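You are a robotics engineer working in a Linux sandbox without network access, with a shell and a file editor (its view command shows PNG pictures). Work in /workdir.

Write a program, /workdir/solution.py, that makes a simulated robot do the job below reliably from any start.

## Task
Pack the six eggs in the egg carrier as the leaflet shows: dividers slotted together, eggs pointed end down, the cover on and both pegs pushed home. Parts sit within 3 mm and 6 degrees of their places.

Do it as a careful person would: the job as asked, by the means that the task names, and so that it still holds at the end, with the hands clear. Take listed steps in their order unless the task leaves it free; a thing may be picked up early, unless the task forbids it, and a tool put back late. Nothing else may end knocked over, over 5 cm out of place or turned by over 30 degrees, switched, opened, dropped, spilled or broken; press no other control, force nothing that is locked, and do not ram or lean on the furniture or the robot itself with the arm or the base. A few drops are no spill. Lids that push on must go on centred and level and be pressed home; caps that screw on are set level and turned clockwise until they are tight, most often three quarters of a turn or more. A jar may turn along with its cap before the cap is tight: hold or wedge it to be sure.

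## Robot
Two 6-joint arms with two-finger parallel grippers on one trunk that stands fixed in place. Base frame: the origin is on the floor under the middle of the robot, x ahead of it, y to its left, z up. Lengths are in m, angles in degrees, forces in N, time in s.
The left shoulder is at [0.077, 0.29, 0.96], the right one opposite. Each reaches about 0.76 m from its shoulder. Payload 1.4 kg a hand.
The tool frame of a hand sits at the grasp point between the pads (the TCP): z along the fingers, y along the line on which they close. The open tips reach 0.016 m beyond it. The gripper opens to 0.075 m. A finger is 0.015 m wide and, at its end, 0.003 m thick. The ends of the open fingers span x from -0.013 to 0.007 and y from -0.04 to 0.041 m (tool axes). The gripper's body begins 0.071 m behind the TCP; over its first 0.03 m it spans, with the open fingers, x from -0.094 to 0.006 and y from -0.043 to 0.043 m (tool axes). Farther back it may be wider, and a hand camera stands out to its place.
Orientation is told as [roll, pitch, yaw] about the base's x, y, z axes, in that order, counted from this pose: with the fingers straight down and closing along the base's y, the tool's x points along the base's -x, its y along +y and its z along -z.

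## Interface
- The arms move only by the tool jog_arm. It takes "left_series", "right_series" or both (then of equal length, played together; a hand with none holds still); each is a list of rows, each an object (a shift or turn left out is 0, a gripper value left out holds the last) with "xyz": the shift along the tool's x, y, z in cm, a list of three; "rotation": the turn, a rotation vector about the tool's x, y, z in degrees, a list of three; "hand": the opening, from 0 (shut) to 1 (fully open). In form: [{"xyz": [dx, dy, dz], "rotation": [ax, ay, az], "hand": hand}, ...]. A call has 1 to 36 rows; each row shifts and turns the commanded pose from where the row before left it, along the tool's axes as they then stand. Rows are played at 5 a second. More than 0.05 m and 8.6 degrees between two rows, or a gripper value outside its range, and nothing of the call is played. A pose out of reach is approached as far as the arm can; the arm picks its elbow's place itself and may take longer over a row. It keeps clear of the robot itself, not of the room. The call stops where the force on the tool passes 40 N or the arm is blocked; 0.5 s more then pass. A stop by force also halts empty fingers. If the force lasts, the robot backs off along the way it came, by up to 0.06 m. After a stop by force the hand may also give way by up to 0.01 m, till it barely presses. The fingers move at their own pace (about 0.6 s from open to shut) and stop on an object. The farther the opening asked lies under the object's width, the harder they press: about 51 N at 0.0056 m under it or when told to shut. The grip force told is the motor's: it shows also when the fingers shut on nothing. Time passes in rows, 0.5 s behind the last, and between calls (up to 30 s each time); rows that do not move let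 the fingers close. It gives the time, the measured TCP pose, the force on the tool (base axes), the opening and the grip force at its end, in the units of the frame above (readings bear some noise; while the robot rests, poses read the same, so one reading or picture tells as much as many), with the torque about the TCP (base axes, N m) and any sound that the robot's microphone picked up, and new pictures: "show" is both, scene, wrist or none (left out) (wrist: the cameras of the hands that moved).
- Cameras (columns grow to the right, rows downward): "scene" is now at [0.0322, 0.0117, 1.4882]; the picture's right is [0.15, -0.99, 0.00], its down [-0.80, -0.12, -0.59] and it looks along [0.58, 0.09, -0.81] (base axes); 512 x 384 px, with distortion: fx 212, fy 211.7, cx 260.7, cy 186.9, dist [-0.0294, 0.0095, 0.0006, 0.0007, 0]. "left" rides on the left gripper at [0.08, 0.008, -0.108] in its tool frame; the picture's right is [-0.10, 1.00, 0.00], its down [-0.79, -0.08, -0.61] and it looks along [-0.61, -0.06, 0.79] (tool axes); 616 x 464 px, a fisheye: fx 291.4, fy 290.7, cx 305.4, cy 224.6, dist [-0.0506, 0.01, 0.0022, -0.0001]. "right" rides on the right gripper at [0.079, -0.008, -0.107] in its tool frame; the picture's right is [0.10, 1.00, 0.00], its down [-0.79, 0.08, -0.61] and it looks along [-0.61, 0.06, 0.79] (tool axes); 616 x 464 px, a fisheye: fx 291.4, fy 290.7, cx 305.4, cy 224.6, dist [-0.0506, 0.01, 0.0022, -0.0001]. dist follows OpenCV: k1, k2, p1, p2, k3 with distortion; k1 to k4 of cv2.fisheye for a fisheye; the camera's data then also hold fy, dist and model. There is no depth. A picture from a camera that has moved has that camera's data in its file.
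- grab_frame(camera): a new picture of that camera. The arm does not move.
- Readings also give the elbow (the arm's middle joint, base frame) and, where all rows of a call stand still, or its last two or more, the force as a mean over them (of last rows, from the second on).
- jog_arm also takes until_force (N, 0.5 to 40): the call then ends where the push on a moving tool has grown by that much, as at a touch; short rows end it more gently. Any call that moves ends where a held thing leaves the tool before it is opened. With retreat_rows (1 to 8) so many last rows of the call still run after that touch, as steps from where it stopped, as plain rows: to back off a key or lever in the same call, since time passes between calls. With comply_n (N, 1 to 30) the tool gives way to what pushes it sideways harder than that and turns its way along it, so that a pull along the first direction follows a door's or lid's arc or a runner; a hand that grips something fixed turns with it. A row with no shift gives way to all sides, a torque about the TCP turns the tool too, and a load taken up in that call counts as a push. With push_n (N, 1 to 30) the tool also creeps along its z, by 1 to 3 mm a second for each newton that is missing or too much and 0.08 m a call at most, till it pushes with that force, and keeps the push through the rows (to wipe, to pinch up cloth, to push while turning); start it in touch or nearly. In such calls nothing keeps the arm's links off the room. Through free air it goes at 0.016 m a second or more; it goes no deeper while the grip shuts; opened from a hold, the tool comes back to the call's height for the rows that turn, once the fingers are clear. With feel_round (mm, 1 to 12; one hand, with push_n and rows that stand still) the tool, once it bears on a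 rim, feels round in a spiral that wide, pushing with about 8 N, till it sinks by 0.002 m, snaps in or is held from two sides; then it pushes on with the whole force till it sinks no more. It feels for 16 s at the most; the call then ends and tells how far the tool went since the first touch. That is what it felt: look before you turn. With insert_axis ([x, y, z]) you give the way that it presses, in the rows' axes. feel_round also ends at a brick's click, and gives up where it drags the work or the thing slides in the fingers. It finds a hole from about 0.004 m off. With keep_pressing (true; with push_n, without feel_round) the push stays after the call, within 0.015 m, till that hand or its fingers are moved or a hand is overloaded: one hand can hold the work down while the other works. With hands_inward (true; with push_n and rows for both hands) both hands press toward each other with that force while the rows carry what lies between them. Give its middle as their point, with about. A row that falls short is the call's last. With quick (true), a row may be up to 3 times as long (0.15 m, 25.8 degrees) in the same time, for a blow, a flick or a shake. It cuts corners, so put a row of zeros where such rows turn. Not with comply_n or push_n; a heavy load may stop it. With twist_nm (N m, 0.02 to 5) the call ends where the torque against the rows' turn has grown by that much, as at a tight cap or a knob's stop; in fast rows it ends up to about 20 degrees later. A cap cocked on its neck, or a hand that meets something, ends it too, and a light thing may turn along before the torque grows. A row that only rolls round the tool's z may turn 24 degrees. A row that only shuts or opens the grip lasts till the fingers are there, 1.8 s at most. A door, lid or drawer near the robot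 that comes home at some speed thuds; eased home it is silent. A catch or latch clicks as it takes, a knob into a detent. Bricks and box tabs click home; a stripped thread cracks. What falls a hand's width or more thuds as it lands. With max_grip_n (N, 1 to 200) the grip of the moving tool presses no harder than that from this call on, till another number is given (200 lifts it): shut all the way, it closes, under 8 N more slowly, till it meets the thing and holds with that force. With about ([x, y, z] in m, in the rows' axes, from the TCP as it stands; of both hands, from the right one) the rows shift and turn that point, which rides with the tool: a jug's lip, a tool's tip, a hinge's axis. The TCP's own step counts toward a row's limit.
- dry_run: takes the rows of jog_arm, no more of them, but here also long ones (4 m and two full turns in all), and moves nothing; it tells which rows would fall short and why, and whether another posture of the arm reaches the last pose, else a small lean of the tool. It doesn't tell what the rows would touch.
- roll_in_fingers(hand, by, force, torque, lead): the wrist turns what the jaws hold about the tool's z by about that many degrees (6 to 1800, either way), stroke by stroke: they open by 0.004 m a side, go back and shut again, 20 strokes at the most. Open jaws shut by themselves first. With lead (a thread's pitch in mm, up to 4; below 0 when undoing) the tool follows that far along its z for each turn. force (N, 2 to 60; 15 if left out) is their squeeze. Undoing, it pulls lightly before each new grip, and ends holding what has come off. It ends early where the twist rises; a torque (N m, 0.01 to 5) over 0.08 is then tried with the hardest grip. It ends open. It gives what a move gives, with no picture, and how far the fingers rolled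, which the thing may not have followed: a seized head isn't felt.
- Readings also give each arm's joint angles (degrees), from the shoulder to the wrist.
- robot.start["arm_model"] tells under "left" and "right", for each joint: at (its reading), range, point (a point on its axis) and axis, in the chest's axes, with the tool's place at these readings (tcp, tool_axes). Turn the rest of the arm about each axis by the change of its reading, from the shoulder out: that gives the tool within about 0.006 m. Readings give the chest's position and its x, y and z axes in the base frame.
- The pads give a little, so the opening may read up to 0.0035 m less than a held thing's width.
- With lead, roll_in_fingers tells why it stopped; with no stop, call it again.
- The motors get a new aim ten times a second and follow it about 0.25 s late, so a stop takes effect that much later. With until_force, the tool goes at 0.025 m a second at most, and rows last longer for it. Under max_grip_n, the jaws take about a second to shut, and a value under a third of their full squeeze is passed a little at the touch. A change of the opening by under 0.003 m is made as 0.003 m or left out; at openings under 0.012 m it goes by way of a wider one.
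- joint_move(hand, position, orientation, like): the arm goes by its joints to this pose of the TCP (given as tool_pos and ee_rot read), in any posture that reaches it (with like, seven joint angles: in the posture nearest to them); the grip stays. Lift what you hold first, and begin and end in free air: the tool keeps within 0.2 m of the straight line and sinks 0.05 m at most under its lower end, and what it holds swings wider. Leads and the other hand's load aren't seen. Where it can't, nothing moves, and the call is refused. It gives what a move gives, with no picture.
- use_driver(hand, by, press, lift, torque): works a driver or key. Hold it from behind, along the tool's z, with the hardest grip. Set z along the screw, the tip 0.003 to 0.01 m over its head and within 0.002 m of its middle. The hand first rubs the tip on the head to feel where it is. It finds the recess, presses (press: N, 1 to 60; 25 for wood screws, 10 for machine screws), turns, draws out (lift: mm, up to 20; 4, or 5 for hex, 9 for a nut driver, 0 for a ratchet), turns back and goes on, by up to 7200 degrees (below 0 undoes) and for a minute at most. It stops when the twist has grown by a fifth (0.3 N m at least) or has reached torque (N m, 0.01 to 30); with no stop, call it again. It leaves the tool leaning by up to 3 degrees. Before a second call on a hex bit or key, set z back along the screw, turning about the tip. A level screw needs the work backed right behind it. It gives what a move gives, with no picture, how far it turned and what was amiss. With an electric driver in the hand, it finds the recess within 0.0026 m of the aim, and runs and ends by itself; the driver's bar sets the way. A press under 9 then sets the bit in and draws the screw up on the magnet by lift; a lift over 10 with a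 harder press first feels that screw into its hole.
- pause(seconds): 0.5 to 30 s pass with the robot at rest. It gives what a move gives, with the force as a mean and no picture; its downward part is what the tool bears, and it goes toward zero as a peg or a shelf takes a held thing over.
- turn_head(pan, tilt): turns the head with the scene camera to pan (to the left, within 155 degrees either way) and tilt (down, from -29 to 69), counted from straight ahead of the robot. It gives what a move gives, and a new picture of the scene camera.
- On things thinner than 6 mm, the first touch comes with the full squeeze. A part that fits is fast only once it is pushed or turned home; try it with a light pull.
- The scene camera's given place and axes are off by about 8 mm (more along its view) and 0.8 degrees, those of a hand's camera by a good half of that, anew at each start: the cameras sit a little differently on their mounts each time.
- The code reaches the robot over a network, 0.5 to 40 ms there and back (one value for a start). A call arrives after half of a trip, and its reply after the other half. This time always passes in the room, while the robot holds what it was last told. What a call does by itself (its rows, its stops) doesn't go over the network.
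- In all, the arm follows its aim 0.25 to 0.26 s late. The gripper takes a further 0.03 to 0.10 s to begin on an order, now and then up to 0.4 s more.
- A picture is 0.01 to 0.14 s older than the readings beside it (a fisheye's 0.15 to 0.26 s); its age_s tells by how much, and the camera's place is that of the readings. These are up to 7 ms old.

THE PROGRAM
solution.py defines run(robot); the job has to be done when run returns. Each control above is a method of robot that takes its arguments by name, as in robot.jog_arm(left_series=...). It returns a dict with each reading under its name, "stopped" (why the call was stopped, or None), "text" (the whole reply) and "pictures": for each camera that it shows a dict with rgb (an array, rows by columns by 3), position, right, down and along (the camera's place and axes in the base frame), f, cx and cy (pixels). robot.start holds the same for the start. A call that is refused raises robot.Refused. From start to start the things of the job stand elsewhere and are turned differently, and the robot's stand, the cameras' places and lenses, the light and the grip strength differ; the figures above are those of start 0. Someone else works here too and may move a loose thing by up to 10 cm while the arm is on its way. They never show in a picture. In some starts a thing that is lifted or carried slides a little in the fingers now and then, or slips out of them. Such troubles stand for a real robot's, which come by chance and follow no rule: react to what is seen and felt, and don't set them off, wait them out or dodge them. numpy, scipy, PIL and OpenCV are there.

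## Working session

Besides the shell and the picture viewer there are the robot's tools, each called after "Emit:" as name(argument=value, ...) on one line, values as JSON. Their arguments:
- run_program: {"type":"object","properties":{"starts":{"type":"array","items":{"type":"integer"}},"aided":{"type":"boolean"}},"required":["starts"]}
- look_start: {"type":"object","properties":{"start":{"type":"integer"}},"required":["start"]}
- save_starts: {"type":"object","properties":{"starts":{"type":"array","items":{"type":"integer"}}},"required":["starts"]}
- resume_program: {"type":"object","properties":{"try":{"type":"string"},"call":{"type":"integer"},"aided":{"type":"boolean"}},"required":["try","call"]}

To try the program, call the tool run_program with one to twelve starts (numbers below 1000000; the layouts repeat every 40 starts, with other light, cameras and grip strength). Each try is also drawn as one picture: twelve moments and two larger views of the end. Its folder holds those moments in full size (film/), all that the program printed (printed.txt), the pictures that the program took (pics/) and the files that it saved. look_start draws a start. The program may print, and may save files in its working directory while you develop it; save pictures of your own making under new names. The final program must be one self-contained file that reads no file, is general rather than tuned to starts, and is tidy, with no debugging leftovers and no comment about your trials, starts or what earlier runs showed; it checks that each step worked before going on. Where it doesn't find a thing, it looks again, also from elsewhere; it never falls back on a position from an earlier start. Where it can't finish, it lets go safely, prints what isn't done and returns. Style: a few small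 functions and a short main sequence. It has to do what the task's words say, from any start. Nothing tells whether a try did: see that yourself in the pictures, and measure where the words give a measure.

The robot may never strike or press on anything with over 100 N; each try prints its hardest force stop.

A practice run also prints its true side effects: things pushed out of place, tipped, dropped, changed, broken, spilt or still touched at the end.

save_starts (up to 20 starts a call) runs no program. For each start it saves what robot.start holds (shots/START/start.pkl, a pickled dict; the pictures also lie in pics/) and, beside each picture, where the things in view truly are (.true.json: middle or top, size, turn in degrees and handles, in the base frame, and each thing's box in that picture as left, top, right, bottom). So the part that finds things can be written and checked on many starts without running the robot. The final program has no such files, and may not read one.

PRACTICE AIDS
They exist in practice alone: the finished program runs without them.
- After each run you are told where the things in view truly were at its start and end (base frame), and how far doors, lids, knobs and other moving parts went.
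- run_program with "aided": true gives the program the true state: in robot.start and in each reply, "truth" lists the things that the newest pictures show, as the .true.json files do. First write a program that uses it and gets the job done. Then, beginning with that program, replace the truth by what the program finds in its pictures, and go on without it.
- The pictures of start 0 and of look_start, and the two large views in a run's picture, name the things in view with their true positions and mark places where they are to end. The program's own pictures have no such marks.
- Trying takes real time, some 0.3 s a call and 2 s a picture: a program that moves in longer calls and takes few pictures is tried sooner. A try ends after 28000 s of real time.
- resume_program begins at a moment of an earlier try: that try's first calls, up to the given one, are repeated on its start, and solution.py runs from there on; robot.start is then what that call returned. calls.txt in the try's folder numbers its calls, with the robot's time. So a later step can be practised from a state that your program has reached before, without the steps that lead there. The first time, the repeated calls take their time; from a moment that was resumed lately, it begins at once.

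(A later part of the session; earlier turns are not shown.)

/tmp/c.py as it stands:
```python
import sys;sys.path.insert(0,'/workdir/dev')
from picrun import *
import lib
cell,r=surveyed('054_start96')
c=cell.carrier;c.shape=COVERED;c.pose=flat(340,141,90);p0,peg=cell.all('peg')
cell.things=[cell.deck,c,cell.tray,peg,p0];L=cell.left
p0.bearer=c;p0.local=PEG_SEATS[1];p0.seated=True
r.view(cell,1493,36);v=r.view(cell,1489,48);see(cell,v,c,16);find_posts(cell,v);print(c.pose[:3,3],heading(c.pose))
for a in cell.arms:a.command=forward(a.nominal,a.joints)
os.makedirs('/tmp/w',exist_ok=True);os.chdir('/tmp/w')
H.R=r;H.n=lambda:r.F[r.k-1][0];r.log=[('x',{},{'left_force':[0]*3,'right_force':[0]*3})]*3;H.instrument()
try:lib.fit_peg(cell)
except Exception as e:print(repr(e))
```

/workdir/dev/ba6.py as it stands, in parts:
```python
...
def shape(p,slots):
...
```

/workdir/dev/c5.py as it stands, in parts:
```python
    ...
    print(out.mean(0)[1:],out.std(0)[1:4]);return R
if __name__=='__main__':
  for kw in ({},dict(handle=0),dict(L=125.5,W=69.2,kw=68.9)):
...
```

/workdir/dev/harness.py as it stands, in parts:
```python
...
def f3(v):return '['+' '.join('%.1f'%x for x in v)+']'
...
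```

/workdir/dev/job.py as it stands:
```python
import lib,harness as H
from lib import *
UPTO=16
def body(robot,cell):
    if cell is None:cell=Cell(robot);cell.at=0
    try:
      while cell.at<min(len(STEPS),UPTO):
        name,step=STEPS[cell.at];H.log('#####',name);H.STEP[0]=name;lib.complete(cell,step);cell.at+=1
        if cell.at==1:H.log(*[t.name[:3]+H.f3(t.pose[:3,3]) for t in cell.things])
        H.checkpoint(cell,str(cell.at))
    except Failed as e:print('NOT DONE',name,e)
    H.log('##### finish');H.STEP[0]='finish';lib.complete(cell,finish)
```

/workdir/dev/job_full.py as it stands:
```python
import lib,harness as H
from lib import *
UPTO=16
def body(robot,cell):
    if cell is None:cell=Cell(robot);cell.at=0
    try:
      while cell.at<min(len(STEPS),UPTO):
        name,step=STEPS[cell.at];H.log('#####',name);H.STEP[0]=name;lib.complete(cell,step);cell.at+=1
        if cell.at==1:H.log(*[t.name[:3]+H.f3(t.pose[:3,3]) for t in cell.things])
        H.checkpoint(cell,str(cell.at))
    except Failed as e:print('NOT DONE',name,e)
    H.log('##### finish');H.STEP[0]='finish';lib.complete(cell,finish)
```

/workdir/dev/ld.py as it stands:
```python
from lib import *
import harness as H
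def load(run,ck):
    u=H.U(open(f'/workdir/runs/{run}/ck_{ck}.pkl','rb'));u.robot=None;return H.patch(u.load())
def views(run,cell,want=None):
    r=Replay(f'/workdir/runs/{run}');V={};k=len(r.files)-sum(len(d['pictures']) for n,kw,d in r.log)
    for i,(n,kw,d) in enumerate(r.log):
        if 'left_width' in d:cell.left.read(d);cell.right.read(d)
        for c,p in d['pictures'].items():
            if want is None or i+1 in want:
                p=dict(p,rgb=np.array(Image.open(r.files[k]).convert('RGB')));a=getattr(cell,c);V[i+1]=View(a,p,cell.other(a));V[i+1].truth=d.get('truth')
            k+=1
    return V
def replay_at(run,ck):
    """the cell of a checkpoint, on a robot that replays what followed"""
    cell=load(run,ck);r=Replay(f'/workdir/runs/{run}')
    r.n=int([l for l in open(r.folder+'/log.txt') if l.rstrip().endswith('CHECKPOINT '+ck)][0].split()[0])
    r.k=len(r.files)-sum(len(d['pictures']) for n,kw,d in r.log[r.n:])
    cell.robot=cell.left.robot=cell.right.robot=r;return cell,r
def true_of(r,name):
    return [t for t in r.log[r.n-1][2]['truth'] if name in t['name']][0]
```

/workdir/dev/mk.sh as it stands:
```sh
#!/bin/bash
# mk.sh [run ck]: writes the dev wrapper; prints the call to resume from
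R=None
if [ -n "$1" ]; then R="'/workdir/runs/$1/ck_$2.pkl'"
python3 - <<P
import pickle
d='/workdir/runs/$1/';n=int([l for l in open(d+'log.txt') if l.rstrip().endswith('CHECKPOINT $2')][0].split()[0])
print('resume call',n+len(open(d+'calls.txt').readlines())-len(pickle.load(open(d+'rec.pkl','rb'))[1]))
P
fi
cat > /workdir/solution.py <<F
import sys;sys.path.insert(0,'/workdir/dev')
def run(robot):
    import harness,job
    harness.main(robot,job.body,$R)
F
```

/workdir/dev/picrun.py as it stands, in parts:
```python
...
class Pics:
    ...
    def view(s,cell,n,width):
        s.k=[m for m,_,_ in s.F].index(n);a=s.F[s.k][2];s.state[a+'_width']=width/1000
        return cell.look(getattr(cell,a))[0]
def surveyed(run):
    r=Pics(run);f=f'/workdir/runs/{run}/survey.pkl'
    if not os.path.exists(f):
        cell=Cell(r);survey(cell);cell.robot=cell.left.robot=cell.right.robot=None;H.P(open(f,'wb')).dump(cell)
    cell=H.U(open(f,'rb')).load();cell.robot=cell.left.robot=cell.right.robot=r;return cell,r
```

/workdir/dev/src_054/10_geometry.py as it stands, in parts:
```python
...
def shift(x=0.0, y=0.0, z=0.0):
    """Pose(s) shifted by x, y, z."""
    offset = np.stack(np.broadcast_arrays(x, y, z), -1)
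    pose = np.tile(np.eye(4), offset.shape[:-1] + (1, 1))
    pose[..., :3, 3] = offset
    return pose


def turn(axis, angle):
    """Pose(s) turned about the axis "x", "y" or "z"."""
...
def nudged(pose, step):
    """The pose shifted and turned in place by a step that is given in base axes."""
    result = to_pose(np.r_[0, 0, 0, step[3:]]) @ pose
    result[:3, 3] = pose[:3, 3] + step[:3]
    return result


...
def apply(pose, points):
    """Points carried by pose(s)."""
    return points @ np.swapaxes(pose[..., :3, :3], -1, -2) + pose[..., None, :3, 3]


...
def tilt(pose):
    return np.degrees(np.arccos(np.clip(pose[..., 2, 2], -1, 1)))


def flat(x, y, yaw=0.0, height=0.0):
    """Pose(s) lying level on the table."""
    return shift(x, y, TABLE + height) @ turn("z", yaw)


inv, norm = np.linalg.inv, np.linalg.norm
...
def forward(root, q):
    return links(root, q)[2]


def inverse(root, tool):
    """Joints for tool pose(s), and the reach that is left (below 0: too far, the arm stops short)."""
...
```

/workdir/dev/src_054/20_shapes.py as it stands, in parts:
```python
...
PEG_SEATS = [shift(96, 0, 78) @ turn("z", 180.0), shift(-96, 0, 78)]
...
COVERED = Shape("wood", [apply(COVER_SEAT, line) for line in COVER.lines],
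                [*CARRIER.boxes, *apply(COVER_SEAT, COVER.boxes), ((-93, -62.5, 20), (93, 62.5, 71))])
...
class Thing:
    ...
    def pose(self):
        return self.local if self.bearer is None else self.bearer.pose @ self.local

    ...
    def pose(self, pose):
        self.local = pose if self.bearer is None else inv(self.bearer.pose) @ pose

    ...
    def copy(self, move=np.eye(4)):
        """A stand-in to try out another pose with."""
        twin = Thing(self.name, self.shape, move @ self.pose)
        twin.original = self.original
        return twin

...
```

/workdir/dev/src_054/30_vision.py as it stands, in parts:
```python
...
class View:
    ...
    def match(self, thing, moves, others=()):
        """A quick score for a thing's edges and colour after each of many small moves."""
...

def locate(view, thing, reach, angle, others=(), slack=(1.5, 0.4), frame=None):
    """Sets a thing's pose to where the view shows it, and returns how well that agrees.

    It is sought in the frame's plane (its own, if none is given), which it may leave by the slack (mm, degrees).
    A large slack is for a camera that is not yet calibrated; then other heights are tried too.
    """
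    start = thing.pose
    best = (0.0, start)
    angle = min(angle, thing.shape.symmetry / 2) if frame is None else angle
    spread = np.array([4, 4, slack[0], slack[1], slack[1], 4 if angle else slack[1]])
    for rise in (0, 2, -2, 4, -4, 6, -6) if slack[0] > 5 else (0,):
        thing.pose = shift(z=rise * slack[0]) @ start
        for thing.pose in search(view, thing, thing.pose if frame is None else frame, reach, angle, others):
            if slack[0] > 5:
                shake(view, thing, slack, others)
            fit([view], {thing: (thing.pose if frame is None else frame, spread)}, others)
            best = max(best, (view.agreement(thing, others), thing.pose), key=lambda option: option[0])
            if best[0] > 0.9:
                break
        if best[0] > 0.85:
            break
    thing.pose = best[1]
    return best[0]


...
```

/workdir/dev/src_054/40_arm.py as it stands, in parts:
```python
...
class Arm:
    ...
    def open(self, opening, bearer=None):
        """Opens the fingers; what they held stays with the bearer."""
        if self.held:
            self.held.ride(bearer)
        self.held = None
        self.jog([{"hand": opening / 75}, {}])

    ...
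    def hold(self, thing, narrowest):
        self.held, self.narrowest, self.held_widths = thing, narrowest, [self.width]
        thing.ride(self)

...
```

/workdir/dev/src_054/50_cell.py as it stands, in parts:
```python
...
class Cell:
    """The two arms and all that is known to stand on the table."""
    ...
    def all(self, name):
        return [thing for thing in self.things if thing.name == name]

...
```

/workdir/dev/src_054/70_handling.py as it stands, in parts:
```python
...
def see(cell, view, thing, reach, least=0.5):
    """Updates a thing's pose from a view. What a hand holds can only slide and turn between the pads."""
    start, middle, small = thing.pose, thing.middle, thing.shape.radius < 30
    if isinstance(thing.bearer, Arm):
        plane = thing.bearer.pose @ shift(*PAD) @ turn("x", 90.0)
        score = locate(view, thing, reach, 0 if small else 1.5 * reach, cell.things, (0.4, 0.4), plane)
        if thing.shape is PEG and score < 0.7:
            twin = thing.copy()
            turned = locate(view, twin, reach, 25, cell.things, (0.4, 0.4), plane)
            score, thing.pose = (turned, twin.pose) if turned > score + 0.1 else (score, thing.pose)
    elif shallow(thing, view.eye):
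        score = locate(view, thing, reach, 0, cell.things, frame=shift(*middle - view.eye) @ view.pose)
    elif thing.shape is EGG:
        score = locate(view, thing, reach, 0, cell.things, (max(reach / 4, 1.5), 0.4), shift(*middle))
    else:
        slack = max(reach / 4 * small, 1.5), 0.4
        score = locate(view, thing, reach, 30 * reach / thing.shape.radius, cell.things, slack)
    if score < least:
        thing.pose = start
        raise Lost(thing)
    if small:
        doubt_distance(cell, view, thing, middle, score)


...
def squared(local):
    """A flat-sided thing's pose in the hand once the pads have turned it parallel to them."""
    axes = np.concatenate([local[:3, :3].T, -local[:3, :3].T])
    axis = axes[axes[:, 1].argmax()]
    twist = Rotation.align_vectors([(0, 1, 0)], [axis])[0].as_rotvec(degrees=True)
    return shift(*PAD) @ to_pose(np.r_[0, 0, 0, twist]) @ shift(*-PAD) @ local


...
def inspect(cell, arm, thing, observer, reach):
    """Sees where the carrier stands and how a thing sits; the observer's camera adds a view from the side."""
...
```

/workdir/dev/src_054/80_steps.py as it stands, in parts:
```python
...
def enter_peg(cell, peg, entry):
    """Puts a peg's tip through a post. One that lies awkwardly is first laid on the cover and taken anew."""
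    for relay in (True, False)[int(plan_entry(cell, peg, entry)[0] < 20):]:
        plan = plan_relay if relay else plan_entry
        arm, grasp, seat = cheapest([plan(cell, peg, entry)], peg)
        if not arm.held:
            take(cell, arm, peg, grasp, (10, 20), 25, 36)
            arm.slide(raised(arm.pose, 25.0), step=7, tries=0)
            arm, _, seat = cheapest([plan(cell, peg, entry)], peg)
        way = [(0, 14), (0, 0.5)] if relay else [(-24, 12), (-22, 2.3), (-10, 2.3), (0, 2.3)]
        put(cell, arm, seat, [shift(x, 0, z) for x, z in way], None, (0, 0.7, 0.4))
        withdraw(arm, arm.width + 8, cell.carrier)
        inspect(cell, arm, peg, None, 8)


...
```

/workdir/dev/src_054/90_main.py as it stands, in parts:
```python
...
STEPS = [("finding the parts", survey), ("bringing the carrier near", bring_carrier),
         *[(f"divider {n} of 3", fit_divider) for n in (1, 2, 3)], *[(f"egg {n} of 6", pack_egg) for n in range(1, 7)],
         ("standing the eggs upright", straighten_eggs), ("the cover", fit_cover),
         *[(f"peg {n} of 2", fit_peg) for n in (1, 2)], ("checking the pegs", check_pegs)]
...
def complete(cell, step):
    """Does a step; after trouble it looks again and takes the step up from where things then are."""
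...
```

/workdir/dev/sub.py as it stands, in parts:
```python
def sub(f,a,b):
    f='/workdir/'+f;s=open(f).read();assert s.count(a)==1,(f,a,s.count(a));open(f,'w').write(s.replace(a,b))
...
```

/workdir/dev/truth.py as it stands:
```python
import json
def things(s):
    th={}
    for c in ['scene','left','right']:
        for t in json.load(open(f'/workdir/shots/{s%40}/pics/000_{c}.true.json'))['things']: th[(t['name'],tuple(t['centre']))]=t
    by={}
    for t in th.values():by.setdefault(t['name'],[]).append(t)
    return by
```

```bash
cd /workdir; cat >> dev/picrun.py <<'E'
_look=Cell.look
def look(cell,*arms):
    V=_look(cell,*arms)
    for a in cell.arms:a.command,a.lead=forward(a.nominal,a.joints),np.zeros(6)
    return V
Cell.look=look
E
rm -rf /tmp/w; python3 /tmp/c.py; grep -v slide /tmp/w/log.txt | cut -c1-150
```

```text
[336.98 137.85 742.32] 89.91002650311543
1656  / inspect : the peg is not where it was
Lost('the peg is not where it was')
1489  APPROACH peg
1489    travel l [260.0 420.0 990.0] q [ 28.  -7. 109.  72.  -4. -29.]
1489    travel r [538.8 -94.9 812.2] q [23. 51. 68. 37. -1. -4.]
1493    see r peg 0.94 moved [-1.9 -0.4 -1.3 0.4 0.5 0.5]
1505    see r peg 0.91 moved [0.6 -1.2 0.3 -0.0 -0.0 -0.5]
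1513    see r peg 0.90 moved [-0.7 -1.2 0.5 0.2 0.1 0.9]
1522    see r peg 0.86 moved [-0.5 0.6 0.1 0.1 0.1 0.2]
1522  shut r 17.5
1522  PUT
1522    carry r 0 calls err [0.0 0.0 -0.0 0.0 -0.0 0.0]
1531      see r carrier 0.72 moved [-2.2 1.8 1.4 0.0 -0.7 -0.6]
1531      see r peg 0.86 moved [0.3 0.5 -0.8 -0.1 0.0 0.0]
1531    => peg [-52.2 37.2 109.2] ypr [59.6 -1.1 0.5] grip [6.6 16.0 26.7] F [0.0 0.0 0.0]
1544      see r carrier 0.59 moved [-1.2 -1.3 -0.0 -0.1 -0.2 -1.0]
1544    => peg [-49.9 38.3 92.5] ypr [60.9 -0.1 -0.2] grip [6.6 16.0 26.7] F [0.0 0.0 0.0]
1550      see r carrier 0.59 moved [-3.5 0.2 0.5 0.2 0.4 0.9]
1550    => peg [-50.4 40.3 77.8] ypr [59.3 0.6 -0.2] grip [6.6 16.0 26.7] F [0.0 0.0 0.0]
1561    see r carrier 0.76 moved [6.6 1.4 -2.1 0.4 0.6 0.3]
1561    see r peg 0.89 moved [-4.4 0.7 -0.5 -0.0 0.1 1.1]
1561  => peg [-49.7 44.6 77.2] ypr [60.4 0.5 -0.2] F [0.0 0.0 0.0]
1561  APPROACH peg
1561    travel r [260.0 -320.0 990.0] q [ -5. -17. 116.  69.   2.   6.]
1561    travel l [310.2 92.2 894.5] q [-41.  15. 106.  57. -11. -79.]
1565    see l peg 0.88 moved [0.8 -6.0 1.1 0.3 0.3 1.7]
1574    see l peg 0.88 moved [0.8 1.0 0.2 -0.1 0.1 0.6]
1587    see l peg 0.81 moved [-0.5 -0.4 -0.3 -0.1 0.0 0.0]
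1587  shut l 17.5
1587  PUT
1587    carry l 0 calls err [0.0 0.0 -0.0 -0.0 -0.0 0.0]
1593      see l carrier 0.76 moved [3.4 -4.4 0.5 -0.6 0.1 -0.4]
1593      see l peg 0.72 moved [-0.1 -0.1 -0.3 -1.4 0.6 -0.2]
1593    => peg [-51.9 46.5 77.5] ypr [64.1 0.6 -0.8] grip [-3.1 -16.0 25.4] F [0.0 0.0 0.0]
1602      see l carrier 0.81 moved [-0.3 3.6 -2.7 0.4 -0.0 0.4]
1602    => peg [134.6 -1.4 110.8] ypr [177.9 -1.1 0.1] grip [-3.0 -16.0 25.5] F [0.0 0.0 0.0]
1614      see l carrier 0.80 moved [0.3 -0.9 0.0 0.0 0.2 -0.2]
1614      see l peg 0.71 moved [0.7 -0.1 -1.3 -0.0 0.0 -0.0]
1614    => peg [138.6 2.5 95.7] ypr [-179.1 1.2 -1.1] grip [-3.5 -16.1 26.4] F [0.0 0.0 0.0]
1622      see l carrier 0.73 moved [2.4 1.1 0.0 -0.1 -0.2 0.2]
1622    => peg [135.2 4.6 88.5] ypr [-179.9 1.1 -2.0] grip [-3.5 -16.1 26.4] F [0.0 0.0 0.0]
1633      see l carrier 0.70 moved [1.2 -2.5 0.7 -0.2 -0.0 -0.1]
1633      see l peg 0.76 moved [1.2 -0.0 -2.1 -0.1 -0.0 0.0]
1633    => peg [128.0 3.4 86.1] ypr [-179.7 1.4 -1.7] grip [-4.2 -16.0 27.6] F [0.0 0.0 0.0]
1645      see l carrier 0.73 moved [2.1 -7.6 0.2 -0.1 0.0 -0.2]
1645    => peg [128.1 3.5 86.2] ypr [-179.4 2.8 -1.4] grip [-4.2 -16.0 27.6] F [0.0 0.0 0.0]
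1656      see l carrier 0.85 moved [0.8 2.3 -0.3 0.2 0.2 0.0]
1656      see l peg 0.10 moved [-26.2 0.0 -5.3 -0.2 26.6 1.3]
1656    FAILED in inspect : the peg is not where it was
```

```bash
cd /workdir; cat > /tmp/c.py <<'E'
import sys;sys.path.insert(0,'/workdir/dev')
from picrun import *
import lib
from multiprocessing import Pool
def one(seed):
    rng=np.random.default_rng(seed);out=[]
    cell,r=surveyed('054_start96')
    c=cell.carrier;c.shape=COVERED;c.pose=nudged(flat(340,141,90),rng.normal(size=6)*(2,2,1.5,.5,.5,.5));p0,peg=cell.all('peg')
    cell.things=[cell.deck,c,cell.tray,peg,p0];L=cell.left
    p0.bearer=c;p0.local=PEG_SEATS[1];p0.seated=True
    peg.bearer=c;peg.local=shift(-50,42,78)@turn('z',60.)
    def insp(n,w,arm,reach):
        r.view(cell,n,w);r.k-=1;inspect(cell,arm,peg,None,reach);rel=inv(c.pose)@peg.pose
        out.append('%d %s cz%.1f'%(n,H.f3(rel[:3,3]),c.pose[2,3]-740))
    try:
        r.view(cell,1489,48);insp(1561,25.5,cell.right,8);cell.right.joints=inverse(cell.right.root,cell.right.rest)[0]
        r.view(cell,1493,36)
        for n in (1565,1574,1587,1593):
            see(cell,r.view(cell,n,36),peg,22 if n==1565 else 6,.35)
        out.append('pz%.1f'%(peg.pose[2,3]-818))
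        L.width=17.5;L.hold(peg,10);peg.local=shift(y=-apply(peg.local,np.array([[-16,0,0.]]))[0,1])@peg.local;peg.local=squared(peg.local)
        out.append(H.f3(peg.local[:3,3]))
        for n in (1602,1614,1622,1633,1645):insp(n,17.5,L,16 if n==1602 else 5)
        out.append(H.f3(peg.local[:3,3]))
    except Failed as e:out.append(str(e))
    return ' | '.join(out)
with Pool(2) as p:print('\n'.join(p.map(one,range(8))))
E
python3 /tmp/c.py
```

```text
1561 [-49.5 44.8 77.2] cz2.0 | pz1.3 | [-4.4 -15.6 26.7] | 1602 [134.9 -1.5 110.4] cz-0.5 | 1614 [138.8 2.9 96.4] cz-0.3 | 1622 [135.5 4.9 89.2] cz-0.4 | 1633 [128.2 4.4 88.1] cz0.3 | 1645 [128.4 4.5 88.1] cz0.5 | [-3.2 -15.7 25.8]
1561 [-49.9 45.0 77.2] cz2.1 | pz1.8 | [-4.0 -15.7 26.1] | 1602 [134.8 -1.6 110.4] cz-0.5 | 1614 [138.7 2.9 96.4] cz-0.3 | 1622 [135.4 5.0 89.1] cz-0.4 | 1633 [128.2 4.4 88.0] cz0.3 | 1645 [128.3 4.5 88.1] cz0.5 | [-3.2 -15.8 25.8]
1561 [-49.8 45.1 77.0] cz2.2 | pz1.7 | [-4.1 -15.7 26.3] | 1602 [134.8 -1.5 110.5] cz-0.5 | 1614 [138.8 2.9 96.5] cz-0.3 | 1622 [135.5 5.0 89.2] cz-0.4 | 1633 [128.2 4.5 88.1] cz0.3 | 1645 [128.4 4.6 88.2] cz0.5 | [-3.2 -15.7 25.7]
1561 [-49.6 44.8 77.2] cz2.0 | pz1.3 | [-4.4 -15.4 26.9] | 1602 [135.0 -1.8 110.0] cz-0.5 | 1614 [139.0 2.7 96.0] cz-0.3 | 1622 [135.6 4.8 88.8] cz-0.4 | 1633 [128.3 4.3 87.7] cz0.3 | 1645 [128.5 4.4 87.8] cz0.5 | [-3.4 -15.6 26.1]
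1561 [-49.5 44.7 77.3] cz1.9 | pz1.4 | [-4.4 -15.7 26.5] | 1602 [134.9 -1.6 110.3] cz-0.5 | 1614 [138.8 2.8 96.3] cz-0.3 | 1622 [135.5 4.9 89.1] cz-0.4 | 1633 [128.2 4.4 88.0] cz0.3 | 1645 [128.4 4.5 88.1] cz0.5 | [-3.2 -15.7 25.8]
1561 [-49.6 44.8 77.0] cz2.1 | pz1.3 | [-4.6 -15.4 26.9] | 1602 [135.1 -1.9 109.9] cz-0.5 | 1614 [139.0 2.6 96.0] cz-0.3 | 1622 [135.6 4.7 88.7] cz-0.4 | 1633 [128.3 4.2 87.7] cz0.3 | 1645 [128.4 4.3 87.7] cz0.5 | [-3.5 -15.6 26.2]
1561 [-49.6 44.8 77.1] cz2.0 | pz1.3 | [-4.6 -15.5 26.8] | 1602 [134.9 -2.0 109.8] cz-0.5 | 1614 [139.0 2.5 95.8] cz-0.3 | 1622 [135.6 4.6 88.6] cz-0.4 | 1633 [128.3 4.1 87.5] cz0.3 | 1645 [128.4 4.2 87.6] cz0.5 | [-3.6 -15.7 26.3]
1561 [-49.6 44.8 77.2] cz2.0 | pz1.3 | [-4.4 -15.4 26.9] | 1602 [135.0 -1.8 110.0] cz-0.5 | 1614 [139.0 2.7 96.1] cz-0.3 | 1622 [135.6 4.8 88.8] cz-0.4 | 1633 [128.3 4.3 87.8] cz0.3 | 1645 [128.5 4.4 87.8] cz0.5 | [-3.3 -15.6 26.1]
```

```bash
cd /workdir; cat > /tmp/c.py <<'E'
import sys;sys.path.insert(0,'/workdir/dev')
from picrun import *
import lib
from multiprocessing import Pool
def one(seed):
    rng=np.random.default_rng(seed);out=[]
    cell,r=surveyed('054_start96')
    d=rng.normal(size=6)*(3,3,2,.8,.8,.7)+(0,0,4,0,0,0);out.append(H.f3(d[2:5]))
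    c=cell.carrier;c.shape=COVERED;c.pose=nudged(flat(338,141,90),d);p0,peg=cell.all('peg')
    cell.things=[cell.deck,c,cell.tray,peg,p0];L=cell.left
    p0.bearer=c;p0.local=PEG_SEATS[1];p0.seated=True
    sc=[];loc=lib.locate
    def loc2(v,t,*a,**k):
        s=loc(v,t,*a,**k)
        if t.shape is COVERED:sc.append(s)
        return s
    lib.locate=loc2
    def insp(n,w,arm,reach):
        r.view(cell,n,w);r.k-=1;sc.clear();inspect(cell,arm,peg,None,reach);rel=inv(c.pose)@peg.pose
        out.append('%s z%.0f s%.2f'%(H.f3(rel[:3,3]),c.pose[2,3]-740,max(sc)))
    try:
        r.view(cell,1493,36);r.view(cell,1602,17.5)
        peg.pose=flat(338,141,90)@shift(134.9,-1.6,109.8)@turn('z',178.);L.hold(peg,10);peg.local=shift(y=-apply(peg.local,np.array([[-16,0,0.]]))[0,1])@peg.local;peg.local=squared(peg.local)
        for n in (1602,1614,1622,1633,1645):insp(n,17.5,L,16 if n==1602 else 5)
    except Failed as e:out.append(str(e))
    lib.locate=loc
    return ' | '.join(out)
with Pool(2) as p:print('\n'.join(p.map(one,range(16))))
E
python3 /tmp/c.py
```

```text
[5.3 0.1 -0.4] | [131.6 -4.6 101.7] z4 s0.66 | [134.7 -2.6 86.3] z6 s0.64 | [130.3 -2.8 77.0] z7 s0.60 | [124.2 -0.8 76.9] z7 s0.63 | [115.7 -0.4 79.0] z7 s0.65
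[4.7 -1.0 0.7] | [131.7 -4.6 101.8] z4 s0.66 | [134.7 -2.4 86.3] z6 s0.64 | [130.3 -2.9 77.0] z7 s0.60 | [124.2 -0.8 76.9] z7 s0.63 | [115.7 -0.4 79.0] z7 s0.64
[3.2 -2.0 1.4] | [134.0 -2.4 109.0] z-1 s0.80 | [138.1 2.0 94.8] z-0 s0.80 | [134.8 4.1 87.6] z-0 s0.72 | [127.6 3.6 86.5] z0 s0.70 | [127.7 3.7 86.5] z1 s0.74
[4.8 -0.5 -0.4] | [131.7 -4.4 102.0] z3 s0.68 | [134.8 -2.3 86.3] z6 s0.64 | [131.8 0.2 79.1] z6 s0.68 | [124.5 -0.5 77.6] z7 s0.64 | [125.0 -0.6 77.8] z7 s0.63
[7.3 0.5 -1.3] | [131.5 -4.8 101.6] z4 s0.62 | [134.7 -2.3 86.3] z6 s0.65 | [130.2 -2.9 77.0] z7 s0.60 | [124.2 -0.7 76.9] z7 s0.63 | [115.7 -0.4 79.0] z7 s0.64
[3.5 0.3 0.9] | [134.1 -2.4 108.6] z-0 s0.76 | [138.1 2.0 94.8] z-0 s0.80 | [134.8 4.1 87.6] z-0 s0.72 | [127.6 3.6 86.5] z0 s0.70 | [127.7 3.7 86.5] z1 s0.73
[-1.1 -0.1 0.8] | [134.0 -2.4 108.9] z-0 s0.81 | [138.1 2.0 94.8] z-0 s0.81 | [134.8 4.1 87.5] z-0 s0.73 | [127.6 3.6 86.5] z0 s0.69 | [127.7 3.7 86.6] z0 s0.73
[3.5 -0.7 -0.4] | [134.0 -2.5 109.0] z-1 s0.81 | [138.1 2.0 94.8] z-0 s0.80 | [134.8 4.1 87.5] z-0 s0.72 | [127.6 3.6 86.5] z0 s0.70 | [127.7 3.7 86.5] z1 s0.73
[1.3 -0.3 -1.9] | [134.1 -2.5 108.6] z-0 s0.66 | [138.1 2.0 94.8] z-0 s0.80 | [134.8 4.1 87.5] z-0 s0.73 | [127.6 3.6 86.5] z0 s0.70 | [127.7 3.7 86.6] z1 s0.73
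[0.7 0.5 0.9] | [134.0 -2.4 108.8] z-0 s0.81 | [138.1 2.0 94.8] z-0 s0.81 | [134.8 4.1 87.6] z-0 s0.72 | [127.6 3.6 86.5] z0 s0.70 | [127.7 3.7 86.5] z1 s0.73
[2.4 0.2 -0.2] | [132.0 -4.3 102.6] z3 s0.66 | [134.7 -2.2 86.3] z6 s0.63 | [131.5 0.0 78.6] z6 s0.67 | [124.4 -0.6 77.3] z7 s0.66 | [125.0 -0.6 77.7] z7 s0.63
[6.4 -0.4 -0.2] | [131.6 -4.3 102.5] z6 s0.57 | [135.4 -1.8 87.8] z6 s0.71 | [132.3 0.4 80.5] z6 s0.72 | [125.2 -0.2 79.2] z7 s0.68 | [125.6 -0.4 79.2] z7 s0.70
[5.5 0.6 1.3] | [131.4 -4.8 101.1] z4 s0.64 | [134.7 -2.6 86.3] z6 s0.64 | [130.3 -2.6 77.1] z7 s0.60 | [124.1 -0.9 76.9] z7 s0.63 | [115.7 -0.4 79.0] z7 s0.61
[5.9 0.1 1.1] | [131.5 -4.7 101.4] z4 s0.69 | [134.8 -2.0 86.2] z6 s0.66 | [131.5 0.0 78.7] z6 s0.68 | [124.4 -0.6 77.4] z7 s0.66 | [125.0 -0.6 77.8] z7 s0.62
[0.9 -2.3 -0.3] | [134.2 -2.4 109.3] z-1 s0.80 | [138.1 2.0 94.9] z-0 s0.82 | [134.8 4.1 87.6] z-0 s0.73 | [127.6 3.6 86.5] z0 s0.70 | [127.7 3.7 86.5] z1 s0.74
[4.8 -0.4 0.4] | [131.6 -4.6 101.7] z4 s0.68 | [134.7 -2.6 86.3] z6 s0.65 | [131.5 0.0 78.6] z6 s0.68 | [124.3 -0.6 77.2] z7 s0.66 | [115.7 -0.4 79.1] z7 s0.66
```

```bash
cd /workdir; cat > /tmp/d.py <<'E'
import sys;sys.path.insert(0,'/workdir/dev')
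from ld import *
for run in sorted(glob.glob('/workdir/runs/05[01]_*')):
    run=os.path.basename(run);o=[]
    for ck in range(2,17):
        if os.path.exists(f'/workdir/runs/{run}/ck_{ck}.pkl'):
            c=load(run,str(ck)).carrier.pose;o.append('%4.1f/%.1f'%(c[2,3]-740,tilt(c)))
    print(run[4:].ljust(8),*o)
E
python3 /tmp/d.py
```

```text
start0    2.9/0.6  3.0/0.7  2.6/0.6  2.9/0.6  2.7/0.5  1.0/0.6  0.9/0.5  1.7/0.5  1.0/0.6  0.6/0.5  2.9/0.6  4.3/0.8  1.0/0.7  1.8/0.4  3.6/1.1
start10   2.4/0.2  2.9/0.5  3.1/0.6  2.7/0.6  0.5/0.5  1.1/0.3  0.5/0.2  0.1/0.2  0.6/0.2  0.1/0.1  2.7/0.4  0.8/0.7 -0.8/0.2  1.3/0.5  2.6/1.0
start11   1.0/0.0  1.1/0.3  1.0/0.4  1.4/0.1  1.3/0.2  1.2/0.4  1.2/0.5  1.1/0.2  0.8/0.3  0.0/0.4  1.9/0.3  0.8/0.6  0.5/0.4  0.2/0.4  1.6/0.7
start12   1.3/0.1  1.7/0.4  1.2/0.2  2.2/0.2  1.0/0.2  0.3/0.2  1.9/0.4  0.1/0.2  0.0/0.3 -0.4/0.3  2.8/0.3  2.5/1.1 -0.4/0.3  0.1/0.3  2.8/0.9
start13   2.6/0.8  2.5/0.6  1.7/0.4  2.4/0.5  2.0/0.4  2.6/0.7  2.3/0.7  2.4/0.5  2.5/0.3  1.6/0.1  3.1/0.5  3.1/0.9  1.4/0.5  1.1/0.2  3.0/0.8
start14   0.1/0.2  0.7/0.5  1.5/0.5  0.9/0.5  0.3/0.2 -0.4/0.2  0.2/0.5  2.0/0.5  0.9/0.4  0.9/0.4  2.1/0.5  1.8/0.6 -0.3/0.3 -0.1/0.3  1.5/0.8
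start15   2.1/0.3  3.0/0.7  4.2/0.6  3.0/0.5  0.9/0.8  1.2/0.8  1.1/0.5  0.7/0.4  1.5/0.3  0.8/0.4  3.6/0.5  5.1/0.8  0.2/0.5  1.0/0.3  3.4/0.9
start18   0.6/0.4 -0.1/0.5  0.2/0.3  0.4/0.3 -0.4/0.2 -1.0/0.1 -0.3/0.2  1.0/0.3  0.6/0.6  0.2/0.3  0.6/0.3  0.6/0.8  0.3/0.4 -0.5/0.5  1.2/1.4
start19   3.6/0.3  1.7/0.6  1.8/0.3  2.5/0.4  0.7/0.3  0.5/0.3  1.7/0.6  2.3/0.3  2.8/0.7  1.8/0.9  3.6/0.4  2.3/0.3  2.7/0.7 -0.2/0.3  2.6/0.8
start7    2.2/0.2  2.2/0.4  1.6/0.4  2.2/0.4  0.1/0.7 -0.2/0.5  0.2/0.2  0.2/0.0  0.3/0.2 -0.5/0.2  2.8/0.4  2.8/0.4 -0.2/0.4  0.8/0.4  0.5/0.3
start8    0.6/0.3  1.8/0.6  1.9/0.5  2.3/0.4  1.4/0.8  2.1/0.6  1.4/0.5  1.6/0.7  1.3/0.5  1.3/0.7  2.9/0.4  2.4/1.0  0.9/0.1  1.1/0.7  2.6/1.1
start9   -0.1/0.3  4.9/1.0  5.2/1.0  5.5/1.1  1.2/0.8  1.7/0.6  1.0/0.5  0.3/0.5  1.0/0.4  0.6/0.3  5.5/1.0  6.6/0.8 -0.5/0.4  2.9/0.9  6.1/1.6
start45   2.0/0.3  2.6/0.4  2.7/0.5  2.5/0.7  2.1/0.5  2.8/0.6  1.9/0.1  2.4/0.3  1.5/0.3  1.7/0.3  3.0/0.3  2.1/0.3  1.2/0.4 -0.1/0.3  2.8/1.2
start66   1.3/0.2  2.1/0.6  2.3/0.4  1.5/0.3  1.0/0.3  1.0/0.2  1.4/0.5  1.8/0.3  2.3/0.8  1.0/0.4  2.7/0.5  3.2/0.7 -0.2/0.2  1.4/0.1  1.2/0.5
start69   1.4/0.3  2.5/0.4  2.6/0.6  2.1/0.4  2.3/0.3  3.9/0.6  3.0/0.2  2.9/0.4  3.2/0.3  3.1/0.2  3.1/0.4  3.5/0.8  1.4/0.5  1.1/0.5  3.3/0.4
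start71   1.0/0.2  1.3/0.7  2.0/0.5  1.3/0.4  0.3/0.3 -0.1/0.1  0.9/0.5  0.8/0.4 -0.3/0.4 -0.2/0.4  1.9/0.5  1.9/1.2  2.0/0.4  0.0/0.3  2.2/0.8
start72   0.3/0.3  3.2/0.7  3.2/0.4  4.3/0.5  1.2/0.6  2.3/0.2  0.6/0.3  0.5/0.4  0.3/0.3 -0.3/0.0  4.5/0.5  4.6/0.3 -0.3/0.2  2.5/0.2  1.2/1.0
start73   1.6/0.4  2.0/0.8  2.9/0.7  2.3/0.5  1.2/0.4  1.5/0.4  1.0/0.4  1.7/0.4  0.8/0.5  0.4/0.4  3.0/0.8  2.8/0.8 -0.1/0.7  0.4/0.4  2.5/0.6
start74   1.3/0.5  4.0/0.9  3.4/0.9  4.3/1.0  2.0/0.9  1.7/0.9  1.9/0.5  3.4/0.8  1.3/0.5  1.3/0.5  4.2/0.8  3.7/0.7  1.3/0.5  2.0/0.4  3.6/0.3
start75   1.8/0.1  2.7/0.6  3.4/0.5  3.0/0.5 -0.1/0.7  1.4/0.3  0.9/0.3  1.6/0.3  0.8/0.3  0.8/0.5  3.4/0.5  4.1/0.4 -0.2/0.2  1.2/0.5  3.0/0.6
start76   0.7/0.5  3.0/0.5  2.8/0.6  4.0/0.8  0.7/0.9  1.3/0.7  1.1/0.4  0.9/0.5  1.1/0.3  0.7/0.6  3.4/0.5  0.8/1.2  0.2/0.5  1.5/0.4  4.4/1.3
start77   2.2/0.5  1.8/0.4  1.7/0.3  1.7/0.4  1.5/0.2  1.3/0.4  1.1/0.4  1.0/0.3  1.1/0.2  0.3/0.2  2.5/0.2  2.6/0.4  0.6/0.2  0.8/0.4  2.6/0.8
start78   2.8/0.9  2.4/0.6  1.9/0.5  2.5/0.5  1.9/0.4  0.6/0.6 -0.0/0.4  0.8/0.3 -0.4/0.3 -0.4/0.4
start79   0.4/0.1  0.6/0.6  0.9/0.5  1.3/0.4  0.5/0.1 -0.3/0.2  0.5/0.4  1.9/0.4  1.1/0.4  1.0/0.5  1.3/0.4  1.0/0.6 -0.3/0.3  0.2/0.5  1.5/0.8
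```

```bash
cd /workdir; python3 - <<'E'
import sys;sys.path.insert(0,'/workdir/dev')
from sub import *
sub('src/30_vision.py','''def locate(view, thing, reach, angle, others=(), slack=(1.5, 0.4), frame=None):''','''def locate(view, thing, reach, angle, others=(), slack=(1.5, 0.4), frame=None, rises=(0,)):''')
sub('src/30_vision.py','''if slack[0] > 5 else (0,):''','''if slack[0] > 5 else rises:''')
E
cat > dev/shadow.py <<'E'
"""shadow.py lo hi globs: replays steps and compares each wide look at a large thing with a many-start one"""
from ld import *
import lib
from multiprocessing import Pool
see0=lib.see
def one(job):
    run,ck=job;out=[]
    if not os.path.exists(f'/workdir/runs/{run}/ck_{ck}.pkl'):return out
    cell,r=replay_at(run,str(ck))
    def see(cell,view,thing,reach,least=.5):
        if thing.shape.radius>100 and reach>6 and not isinstance(thing.bearer,Arm):
            R=[]
            for rise in (0,-2.5,2.5,-5,5):
                t=thing.copy();s=locate(view,t,reach,30*reach/thing.shape.radius,cell.things,rises=(rise,));R.append((s,t.pose[2,3]-740,t.pose))
            out.append((run,r.n,view.arm.side[0],'covered' if thing.shape is COVERED else thing.name,thing.pose[2,3]-740,R))
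        return see0(cell,view,thing,reach,least)
    lib.see=see
    try:lib.complete(cell,STEPS[ck][1])
    except (Ended,Failed):pass
    return out
if __name__=='__main__':
    runs=sorted(os.path.basename(d) for g in sys.argv[3:] for d in glob.glob('/workdir/runs/'+g))
    with Pool(2) as p:R=sum(p.map(one,[(run,ck) for run in runs for ck in range(int(sys.argv[1]),int(sys.argv[2])+1)],1),[])
    pickle.dump(R,open('/tmp/shadow_%s.pkl'%sys.argv[1],'wb'));print(len(R))
    for run,n,a,name,z,S in R:
        b=max(S,key=lambda s:s[0])
        if abs(b[1]-S[0][1])>2.5 or norm(b[2][:2,3]-S[0][2][:2,3])>3:print(run,n,a,name,'%.1f'%z,' '.join('%.2f@%.1f'%s[:2] for s in S))
E
time python3 dev/shadow.py 12 15 '050_*'
```

```text
209
050_start10 1206 r carrier 3.0 0.46@3.9 0.65@-0.2 0.49@6.4 0.47@-3.0 0.50@10.1
050_start10 1371 r covered -0.8 0.80@-0.6 0.88@1.6 0.88@1.9 0.69@-7.5 0.80@4.0
050_start10 1521 r covered 1.3 0.78@0.7 0.81@0.5 0.83@2.6 0.83@0.4 0.83@2.9
050_start11 1250 l cover 45.4 0.79@45.6 0.80@45.4 0.81@46.4 0.82@45.3 0.83@46.6
050_start15 1307 r covered 0.2 0.81@0.4 0.80@0.1 0.83@2.6 0.69@-5.5 0.84@3.8
050_start9 1202 r covered 6.6 0.56@2.8 0.71@0.2 0.62@12.1 0.72@-0.1 0.55@13.1
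real	5m28.725s
user	10m11.808s
sys	0m26.505s
```

```bash
cd /workdir; cat > dev/pegz.py <<'E'
"""pegz.py globs: believed and true place of a held peg before the post"""
from lib import *
import re
D=[]
for d in sorted(x for g in sys.argv[1:] for x in glob.glob('/workdir/runs/'+g)):
    st,log=pickle.load(open(d+'/rec.pkl','rb'));o=[]
    for l in open(d+'/log.txt'):
        m=re.match(r' *(\d+) +=> peg \[(.*?)\] ypr \[(.*?)\] grip \[(.*?)\]',l)
        if not m:continue
        p,g=(np.array(m[i].split(),float) for i in (2,4))
        if abs(p[0])<105 or p[2]>86 or abs(p[1])>10:continue
        T=log[int(m[1])-1][2].get('truth') or [];C=[t for t in T if t['name']=='egg carrier'];P=[t for t in T if 'peg' in t['name']]
        if not C or not P:continue
        C=flat(*np.array(C[0]['centre'][:2])*1000,C[0]['yaw']);Q=[apply(inv(C),np.array([t['centre']])*1000)[0] for t in P];i=np.argmax([abs(q[0])*(q[2]>60) for q in Q]);q=Q[i]
        o.append('%d:%.1f/%.0f,%d'%(abs(p[0]),p[2]-78,q[2]-88,P[i]['tilt']))
        if abs(p[0])>128:D.append((q[2]-88,q[2]-88-(p[2]-78),abs(g[1])>8))
    print(os.path.basename(d)[4:],*o)
D=np.array(D)
for k in(0,1):print('lengthwise',k,(D[:,2]==k).sum(),D[D[:,2]==k].mean(0),D[D[:,2]==k].std(0))
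E
python3 dev/pegz.py '05[01]_*'
```

```text
start0 133:3.2/4,1 127:0.8/2,2 132:3.2/4,1 127:2.0/3,2 133:2.5/3,1 120:1.3/2,1 112:1.1/2,1 133:1.4/3,2 122:0.7/3,3 117:1.0/3,3 133:2.0/4,2 128:2.1/4,3 133:2.5/4,1 122:0.8/2,2 112:1.1/2,2
start10 132:2.4/3,1 122:1.8/2,1 111:1.6/2,1 134:2.3/2,1 121:2.0/2,1 112:2.0/2,1
start11 133:2.2/4,1 120:0.5/2,1 113:0.7/2,2 132:1.3/0,0 121:2.0/1,0 109:1.7/1,0
start12 134:4.2/6,1 127:2.7/4,3 133:2.7/4,1 123:1.2/2,2 133:1.9/3,1 128:1.7/3,3 133:4.4/5,1 128:3.4/4,3 134:0.7/2,1 121:0.8/2,1 111:0.5/2,1 133:2.4/2,0 121:2.2/2,0 110:1.7/1,0
start13 133:2.6/3,1 122:1.4/2,1 118:2.0/2,2 134:3.1/4,1 127:2.1/3,2 134:1.5/2,1 122:1.6/2,1 110:1.5/2,1 132:1.5/2,0 122:1.4/2,1 109:1.2/2,0
start14 132:0.8/2,1 121:1.1/2,1 113:1.0/2,2 133:1.7/3,0 128:1.2/2,3 133:2.7/4,1 122:1.1/2,1 113:1.3/2,2
start15 134:2.0/2,0 122:1.9/2,1 110:1.7/2,1 132:2.1/3,2 127:1.8/3,2 133:2.5/3,1 122:1.6/2,2 117:1.9/2,3 133:1.9/2,2 121:1.3/2,2 112:1.3/2,2
start18 132:3.2/3,1 117:1.8/2,0 113:2.1/2,1 132:2.2/2,1 122:1.9/2,1 110:1.6/2,1
start19 133:2.7/2,1 121:1.8/1,1 112:2.2/2,1 134:2.6/3,1 119:1.5/2,2 111:1.6/2,2
start7 133:1.4/2,1 122:1.8/2,1 112:1.7/2,1 133:1.6/2,0 116:1.0/2,1 132:2.8/3,0 117:2.0/2,0 112:2.1/2,1
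start8 134:5.3/7,1 130:2.6/4,2 134:5.5/6,1 121:1.0/2,0 109:1.3/2,1 132:2.2/3,1 122:1.8/2,1 112:1.7/2,1
start9 133:2.6/3,1 120:1.9/2,1 110:2.0/2,0 133:2.2/3,1 127:3.0/4,2 133:2.2/3,1 127:2.3/3,3 132:2.9/4,1 127:2.5/3,2 132:1.0/2,1 121:1.6/2,1 111:1.7/2,1
start45 133:1.8/3,1 130:3.5/5,2 133:1.2/3,1 130:3.7/5,2 133:1.8/3,0 130:6.3/7,2 131:7.7/9,0 134:2.8/4,0 119:1.0/2,0 112:1.1/2,1 133:2.2/2,1 121:2.1/2,1 111:2.1/2,1
start66 133:2.5/3,1 121:1.5/2,1 112:1.4/2,2 132:2.5/3,1 120:1.5/2,1 113:1.4/2,1
start69 132:1.2/3,1 125:1.9/3,2 134:2.5/4,1 121:0.5/2,1 119:1.2/3,3 133:2.2/4,1 121:1.4/1,3 110:1.1/1,3 135:7.8/9,2 133:3.0/4,2 122:1.7/2,2 112:1.5/2,3
start71 133:2.8/4,1 128:3.1/4,2 134:3.2/4,2 127:1.4/3,2 133:0.7/2,1 122:0.7/2,2 112:0.9/3,1 132:2.1/2,1 123:2.1/2,2 110:1.8/2,1
start72 134:2.1/2,1 121:2.4/2,1 111:2.1/2,1 133:1.6/1,1 120:2.4/2,1 112:2.6/2,1
start73 132:2.1/2,1 122:2.0/2,1 112:2.0/2,1 133:2.0/3,0 120:1.4/2,0 111:1.5/2,1
start74 133:2.2/2,0 122:1.9/2,0 112:1.9/2,1 133:2.7/2,1 120:1.6/1,2 110:2.3/2,2
start75 133:2.2/3,0 120:2.2/1,2 111:2.6/1,2 133:4.1/6,0 130:2.9/4,2 134:6.6/6,3 133:2.4/4,3 123:1.5/3,3 110:0.7/2,2
start76 134:2.8/3,1 122:2.1/2,2 112:1.9/2,2 133:3.2/5,1 129:1.0/3,2 133:5.1/9,0 129:3.0/6,2 132:2.2/4,1 120:0.0/2,1 116:0.2/2,3 133:2.0/5,1 129:2.5/5,3 134:1.1/3,1 123:0.4/2,2 114:0.1/2,3
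start77 134:2.5/3,1 128:2.2/3,3 133:3.2/4,1 121:1.0/2,1 109:0.8/2,1 133:2.6/3,0 121:1.8/2,1 109:1.4/2,1
start78
start79 132:1.5/2,1 119:0.9/2,0 115:1.1/2,2 132:3.3/4,1 127:1.7/3,2 134:1.4/2,1 122:1.4/2,1 110:1.0/2,1 133:1.6/2,2 120:1.7/2,2 113:1.7/2,2
lengthwise 0 33 [4.33 1.33 0.  ] [1.92 1.06 0.  ]
lengthwise 1 61 [3.05 0.66 1.  ] [1.21 0.59 0.  ]
```

```bash
cd /workdir; time python3 dev/shadow.py 2 11 '050_start9' '050_start15' '051_start74' '051_start72'
```

```text
80
real	5m44.976s
user	10m52.346s
sys	0m10.830s
```

```bash
cd /workdir; python3 - <<'E'
import sys;sys.path.insert(0,'/workdir/dev')
from sub import *
sub('src/30_vision.py','''    A large slack is for a camera that is not yet calibrated; then other heights are tried too.
''','''    The search begins at each of the rises, given in slacks. A large slack is for a camera that is not yet calibrated.
''')
sub('src/70_handling.py','''        slack = max(reach / 4 * small, 1.5), 0.4
        score = locate(view, thing, reach, 30 * reach / thing.shape.radius, cell.things, slack)
''','''        slack, radius = (max(reach / 4 * small, 1.5), 0.4), thing.shape.radius
        rises = (0, -2.5, 2.5, -5, 5) if radius > 100 and reach > 6 else (0,)
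        score = locate(view, thing, reach, 30 * reach / radius, cell.things, slack, rises=rises)
''')
sub('src/70_handling.py','''    """Updates a thing's pose from a view. What a hand holds can only slide and turn between the pads."""
''','''    """Updates a thing's pose from a view. What a hand holds can only slide and turn between the pads.

    A large thing is sought at several heights, since a board's lower edges are easily taken for its upper ones.
    """
''')
sub('src/80_steps.py','[(-24, 12), (-22, 2.3), (-10, 2.3), (0, 2.3)]','[(-24, 12), (-22, 0.6), (-10, 0.6), (0, 0.6)]')
sub('src/80_steps.py','None, (0, 0.7, 0.4))','None, (0, 0.7, -0.4))')
E
awk 'length>120{print FILENAME": "FNR}' src/*.py; python3 /tmp/c.py | cut -c1-200
```

```text
[5.3 0.1 -0.4] | [134.2 -2.5 108.9] z-1 s0.80 | [138.1 2.0 94.8] z-0 s0.80 | [134.8 4.1 87.5] z-0 s0.72 | [127.6 3.6 86.5] z0 s0.70 | [127.7 3.7 86.5] z1 s0.74
[4.7 -1.0 0.7] | [134.1 -2.4 109.0] z-1 s0.80 | [138.1 2.0 94.8] z-0 s0.81 | [134.8 4.1 87.5] z-0 s0.72 | [127.6 3.6 86.5] z0 s0.69 | [127.7 3.7 86.5] z1 s0.74
[3.2 -2.0 1.4] | [134.0 -2.4 109.0] z-1 s0.80 | [138.1 2.0 94.8] z-0 s0.80 | [134.8 4.1 87.6] z-0 s0.72 | [127.6 3.6 86.5] z0 s0.70 | [127.7 3.7 86.5] z1 s0.74
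[4.8 -0.5 -0.4] | [134.2 -2.5 109.0] z-1 s0.81 | [138.1 2.0 94.8] z-0 s0.81 | [134.8 4.1 87.5] z-0 s0.72 | [127.6 3.6 86.5] z0 s0.70 | [127.7 3.7 86.5] z0 s0.73
[7.3 0.5 -1.3] | [134.0 -2.6 108.9] z-1 s0.79 | [138.1 2.0 94.8] z-0 s0.81 | [134.8 4.1 87.6] z-0 s0.73 | [127.6 3.6 86.5] z0 s0.70 | [127.7 3.7 86.6] z0 s0.73
[3.5 0.3 0.9] | [134.1 -2.4 108.8] z-0 s0.81 | [138.1 2.0 94.8] z-0 s0.80 | [134.8 4.1 87.5] z-0 s0.72 | [127.6 3.6 86.5] z0 s0.70 | [127.7 3.7 86.5] z1 s0.73
[-1.1 -0.1 0.8] | [134.0 -2.4 108.9] z-0 s0.81 | [138.1 2.0 94.8] z-0 s0.81 | [134.8 4.1 87.5] z-0 s0.73 | [127.6 3.6 86.5] z0 s0.69 | [127.7 3.7 86.6] z0 s0.73
[3.5 -0.7 -0.4] | [134.0 -2.5 109.0] z-1 s0.81 | [138.1 2.0 94.8] z-0 s0.80 | [134.8 4.1 87.5] z-0 s0.72 | [127.6 3.6 86.5] z0 s0.70 | [127.7 3.7 86.5] z1 s0.73
[1.3 -0.3 -1.9] | [134.1 -2.6 109.2] z-1 s0.77 | [138.2 2.0 94.9] z-0 s0.82 | [134.8 4.1 87.6] z-0 s0.73 | [127.5 3.6 86.5] z0 s0.70 | [127.7 3.7 86.5] z1 s0.73
[0.7 0.5 0.9] | [134.0 -2.4 108.8] z-0 s0.81 | [138.1 2.0 94.8] z-0 s0.81 | [134.8 4.1 87.6] z-0 s0.72 | [127.6 3.6 86.5] z0 s0.70 | [127.7 3.7 86.5] z1 s0.73
[2.4 0.2 -0.2] | [134.0 -2.5 108.9] z-1 s0.80 | [138.1 2.0 94.8] z-0 s0.80 | [134.8 4.1 87.5] z-0 s0.73 | [127.5 3.6 86.5] z0 s0.70 | [127.7 3.7 86.5] z1 s0.73
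[6.4 -0.4 -0.2] | [134.0 -2.5 109.0] z-1 s0.81 | [138.1 2.0 94.8] z-0 s0.80 | [134.8 4.1 87.6] z-0 s0.72 | [127.6 3.6 86.4] z0 s0.69 | [127.6 3.7 86.5] z1 s0.73
[5.5 0.6 1.3] | [134.1 -2.4 108.8] z-0 s0.81 | [138.1 2.0 94.8] z-0 s0.80 | [134.8 4.1 87.5] z-0 s0.72 | [127.5 3.6 86.5] z0 s0.70 | [127.7 3.7 86.5] z1 s0.74
[5.9 0.1 1.1] | [134.0 -2.4 108.8] z-0 s0.81 | [138.1 2.0 94.8] z-0 s0.80 | [134.8 4.1 87.6] z-0 s0.72 | [127.6 3.6 86.5] z0 s0.70 | [127.8 3.7 86.6] z0 s0.73
[0.9 -2.3 -0.3] | [134.1 -2.5 109.2] z-1 s0.81 | [138.1 2.0 94.8] z-0 s0.81 | [134.8 4.1 87.5] z-0 s0.72 | [127.6 3.6 86.5] z0 s0.70 | [127.7 3.7 86.5] z1 s0.72
[4.8 -0.4 0.4] | [134.0 -2.4 108.9] z-1 s0.81 | [138.1 2.0 94.8] z-0 s0.80 | [134.8 4.1 87.6] z-0 s0.72 | [127.5 3.6 86.5] z0 s0.70 | [127.7 3.7 86.5] z1 s0.73
```

```bash
cd /workdir; cp solution.py dev/solution_054.py; cp dev/job_full.py dev/job.py; dev/mk.sh
```

```text
(no output)
```

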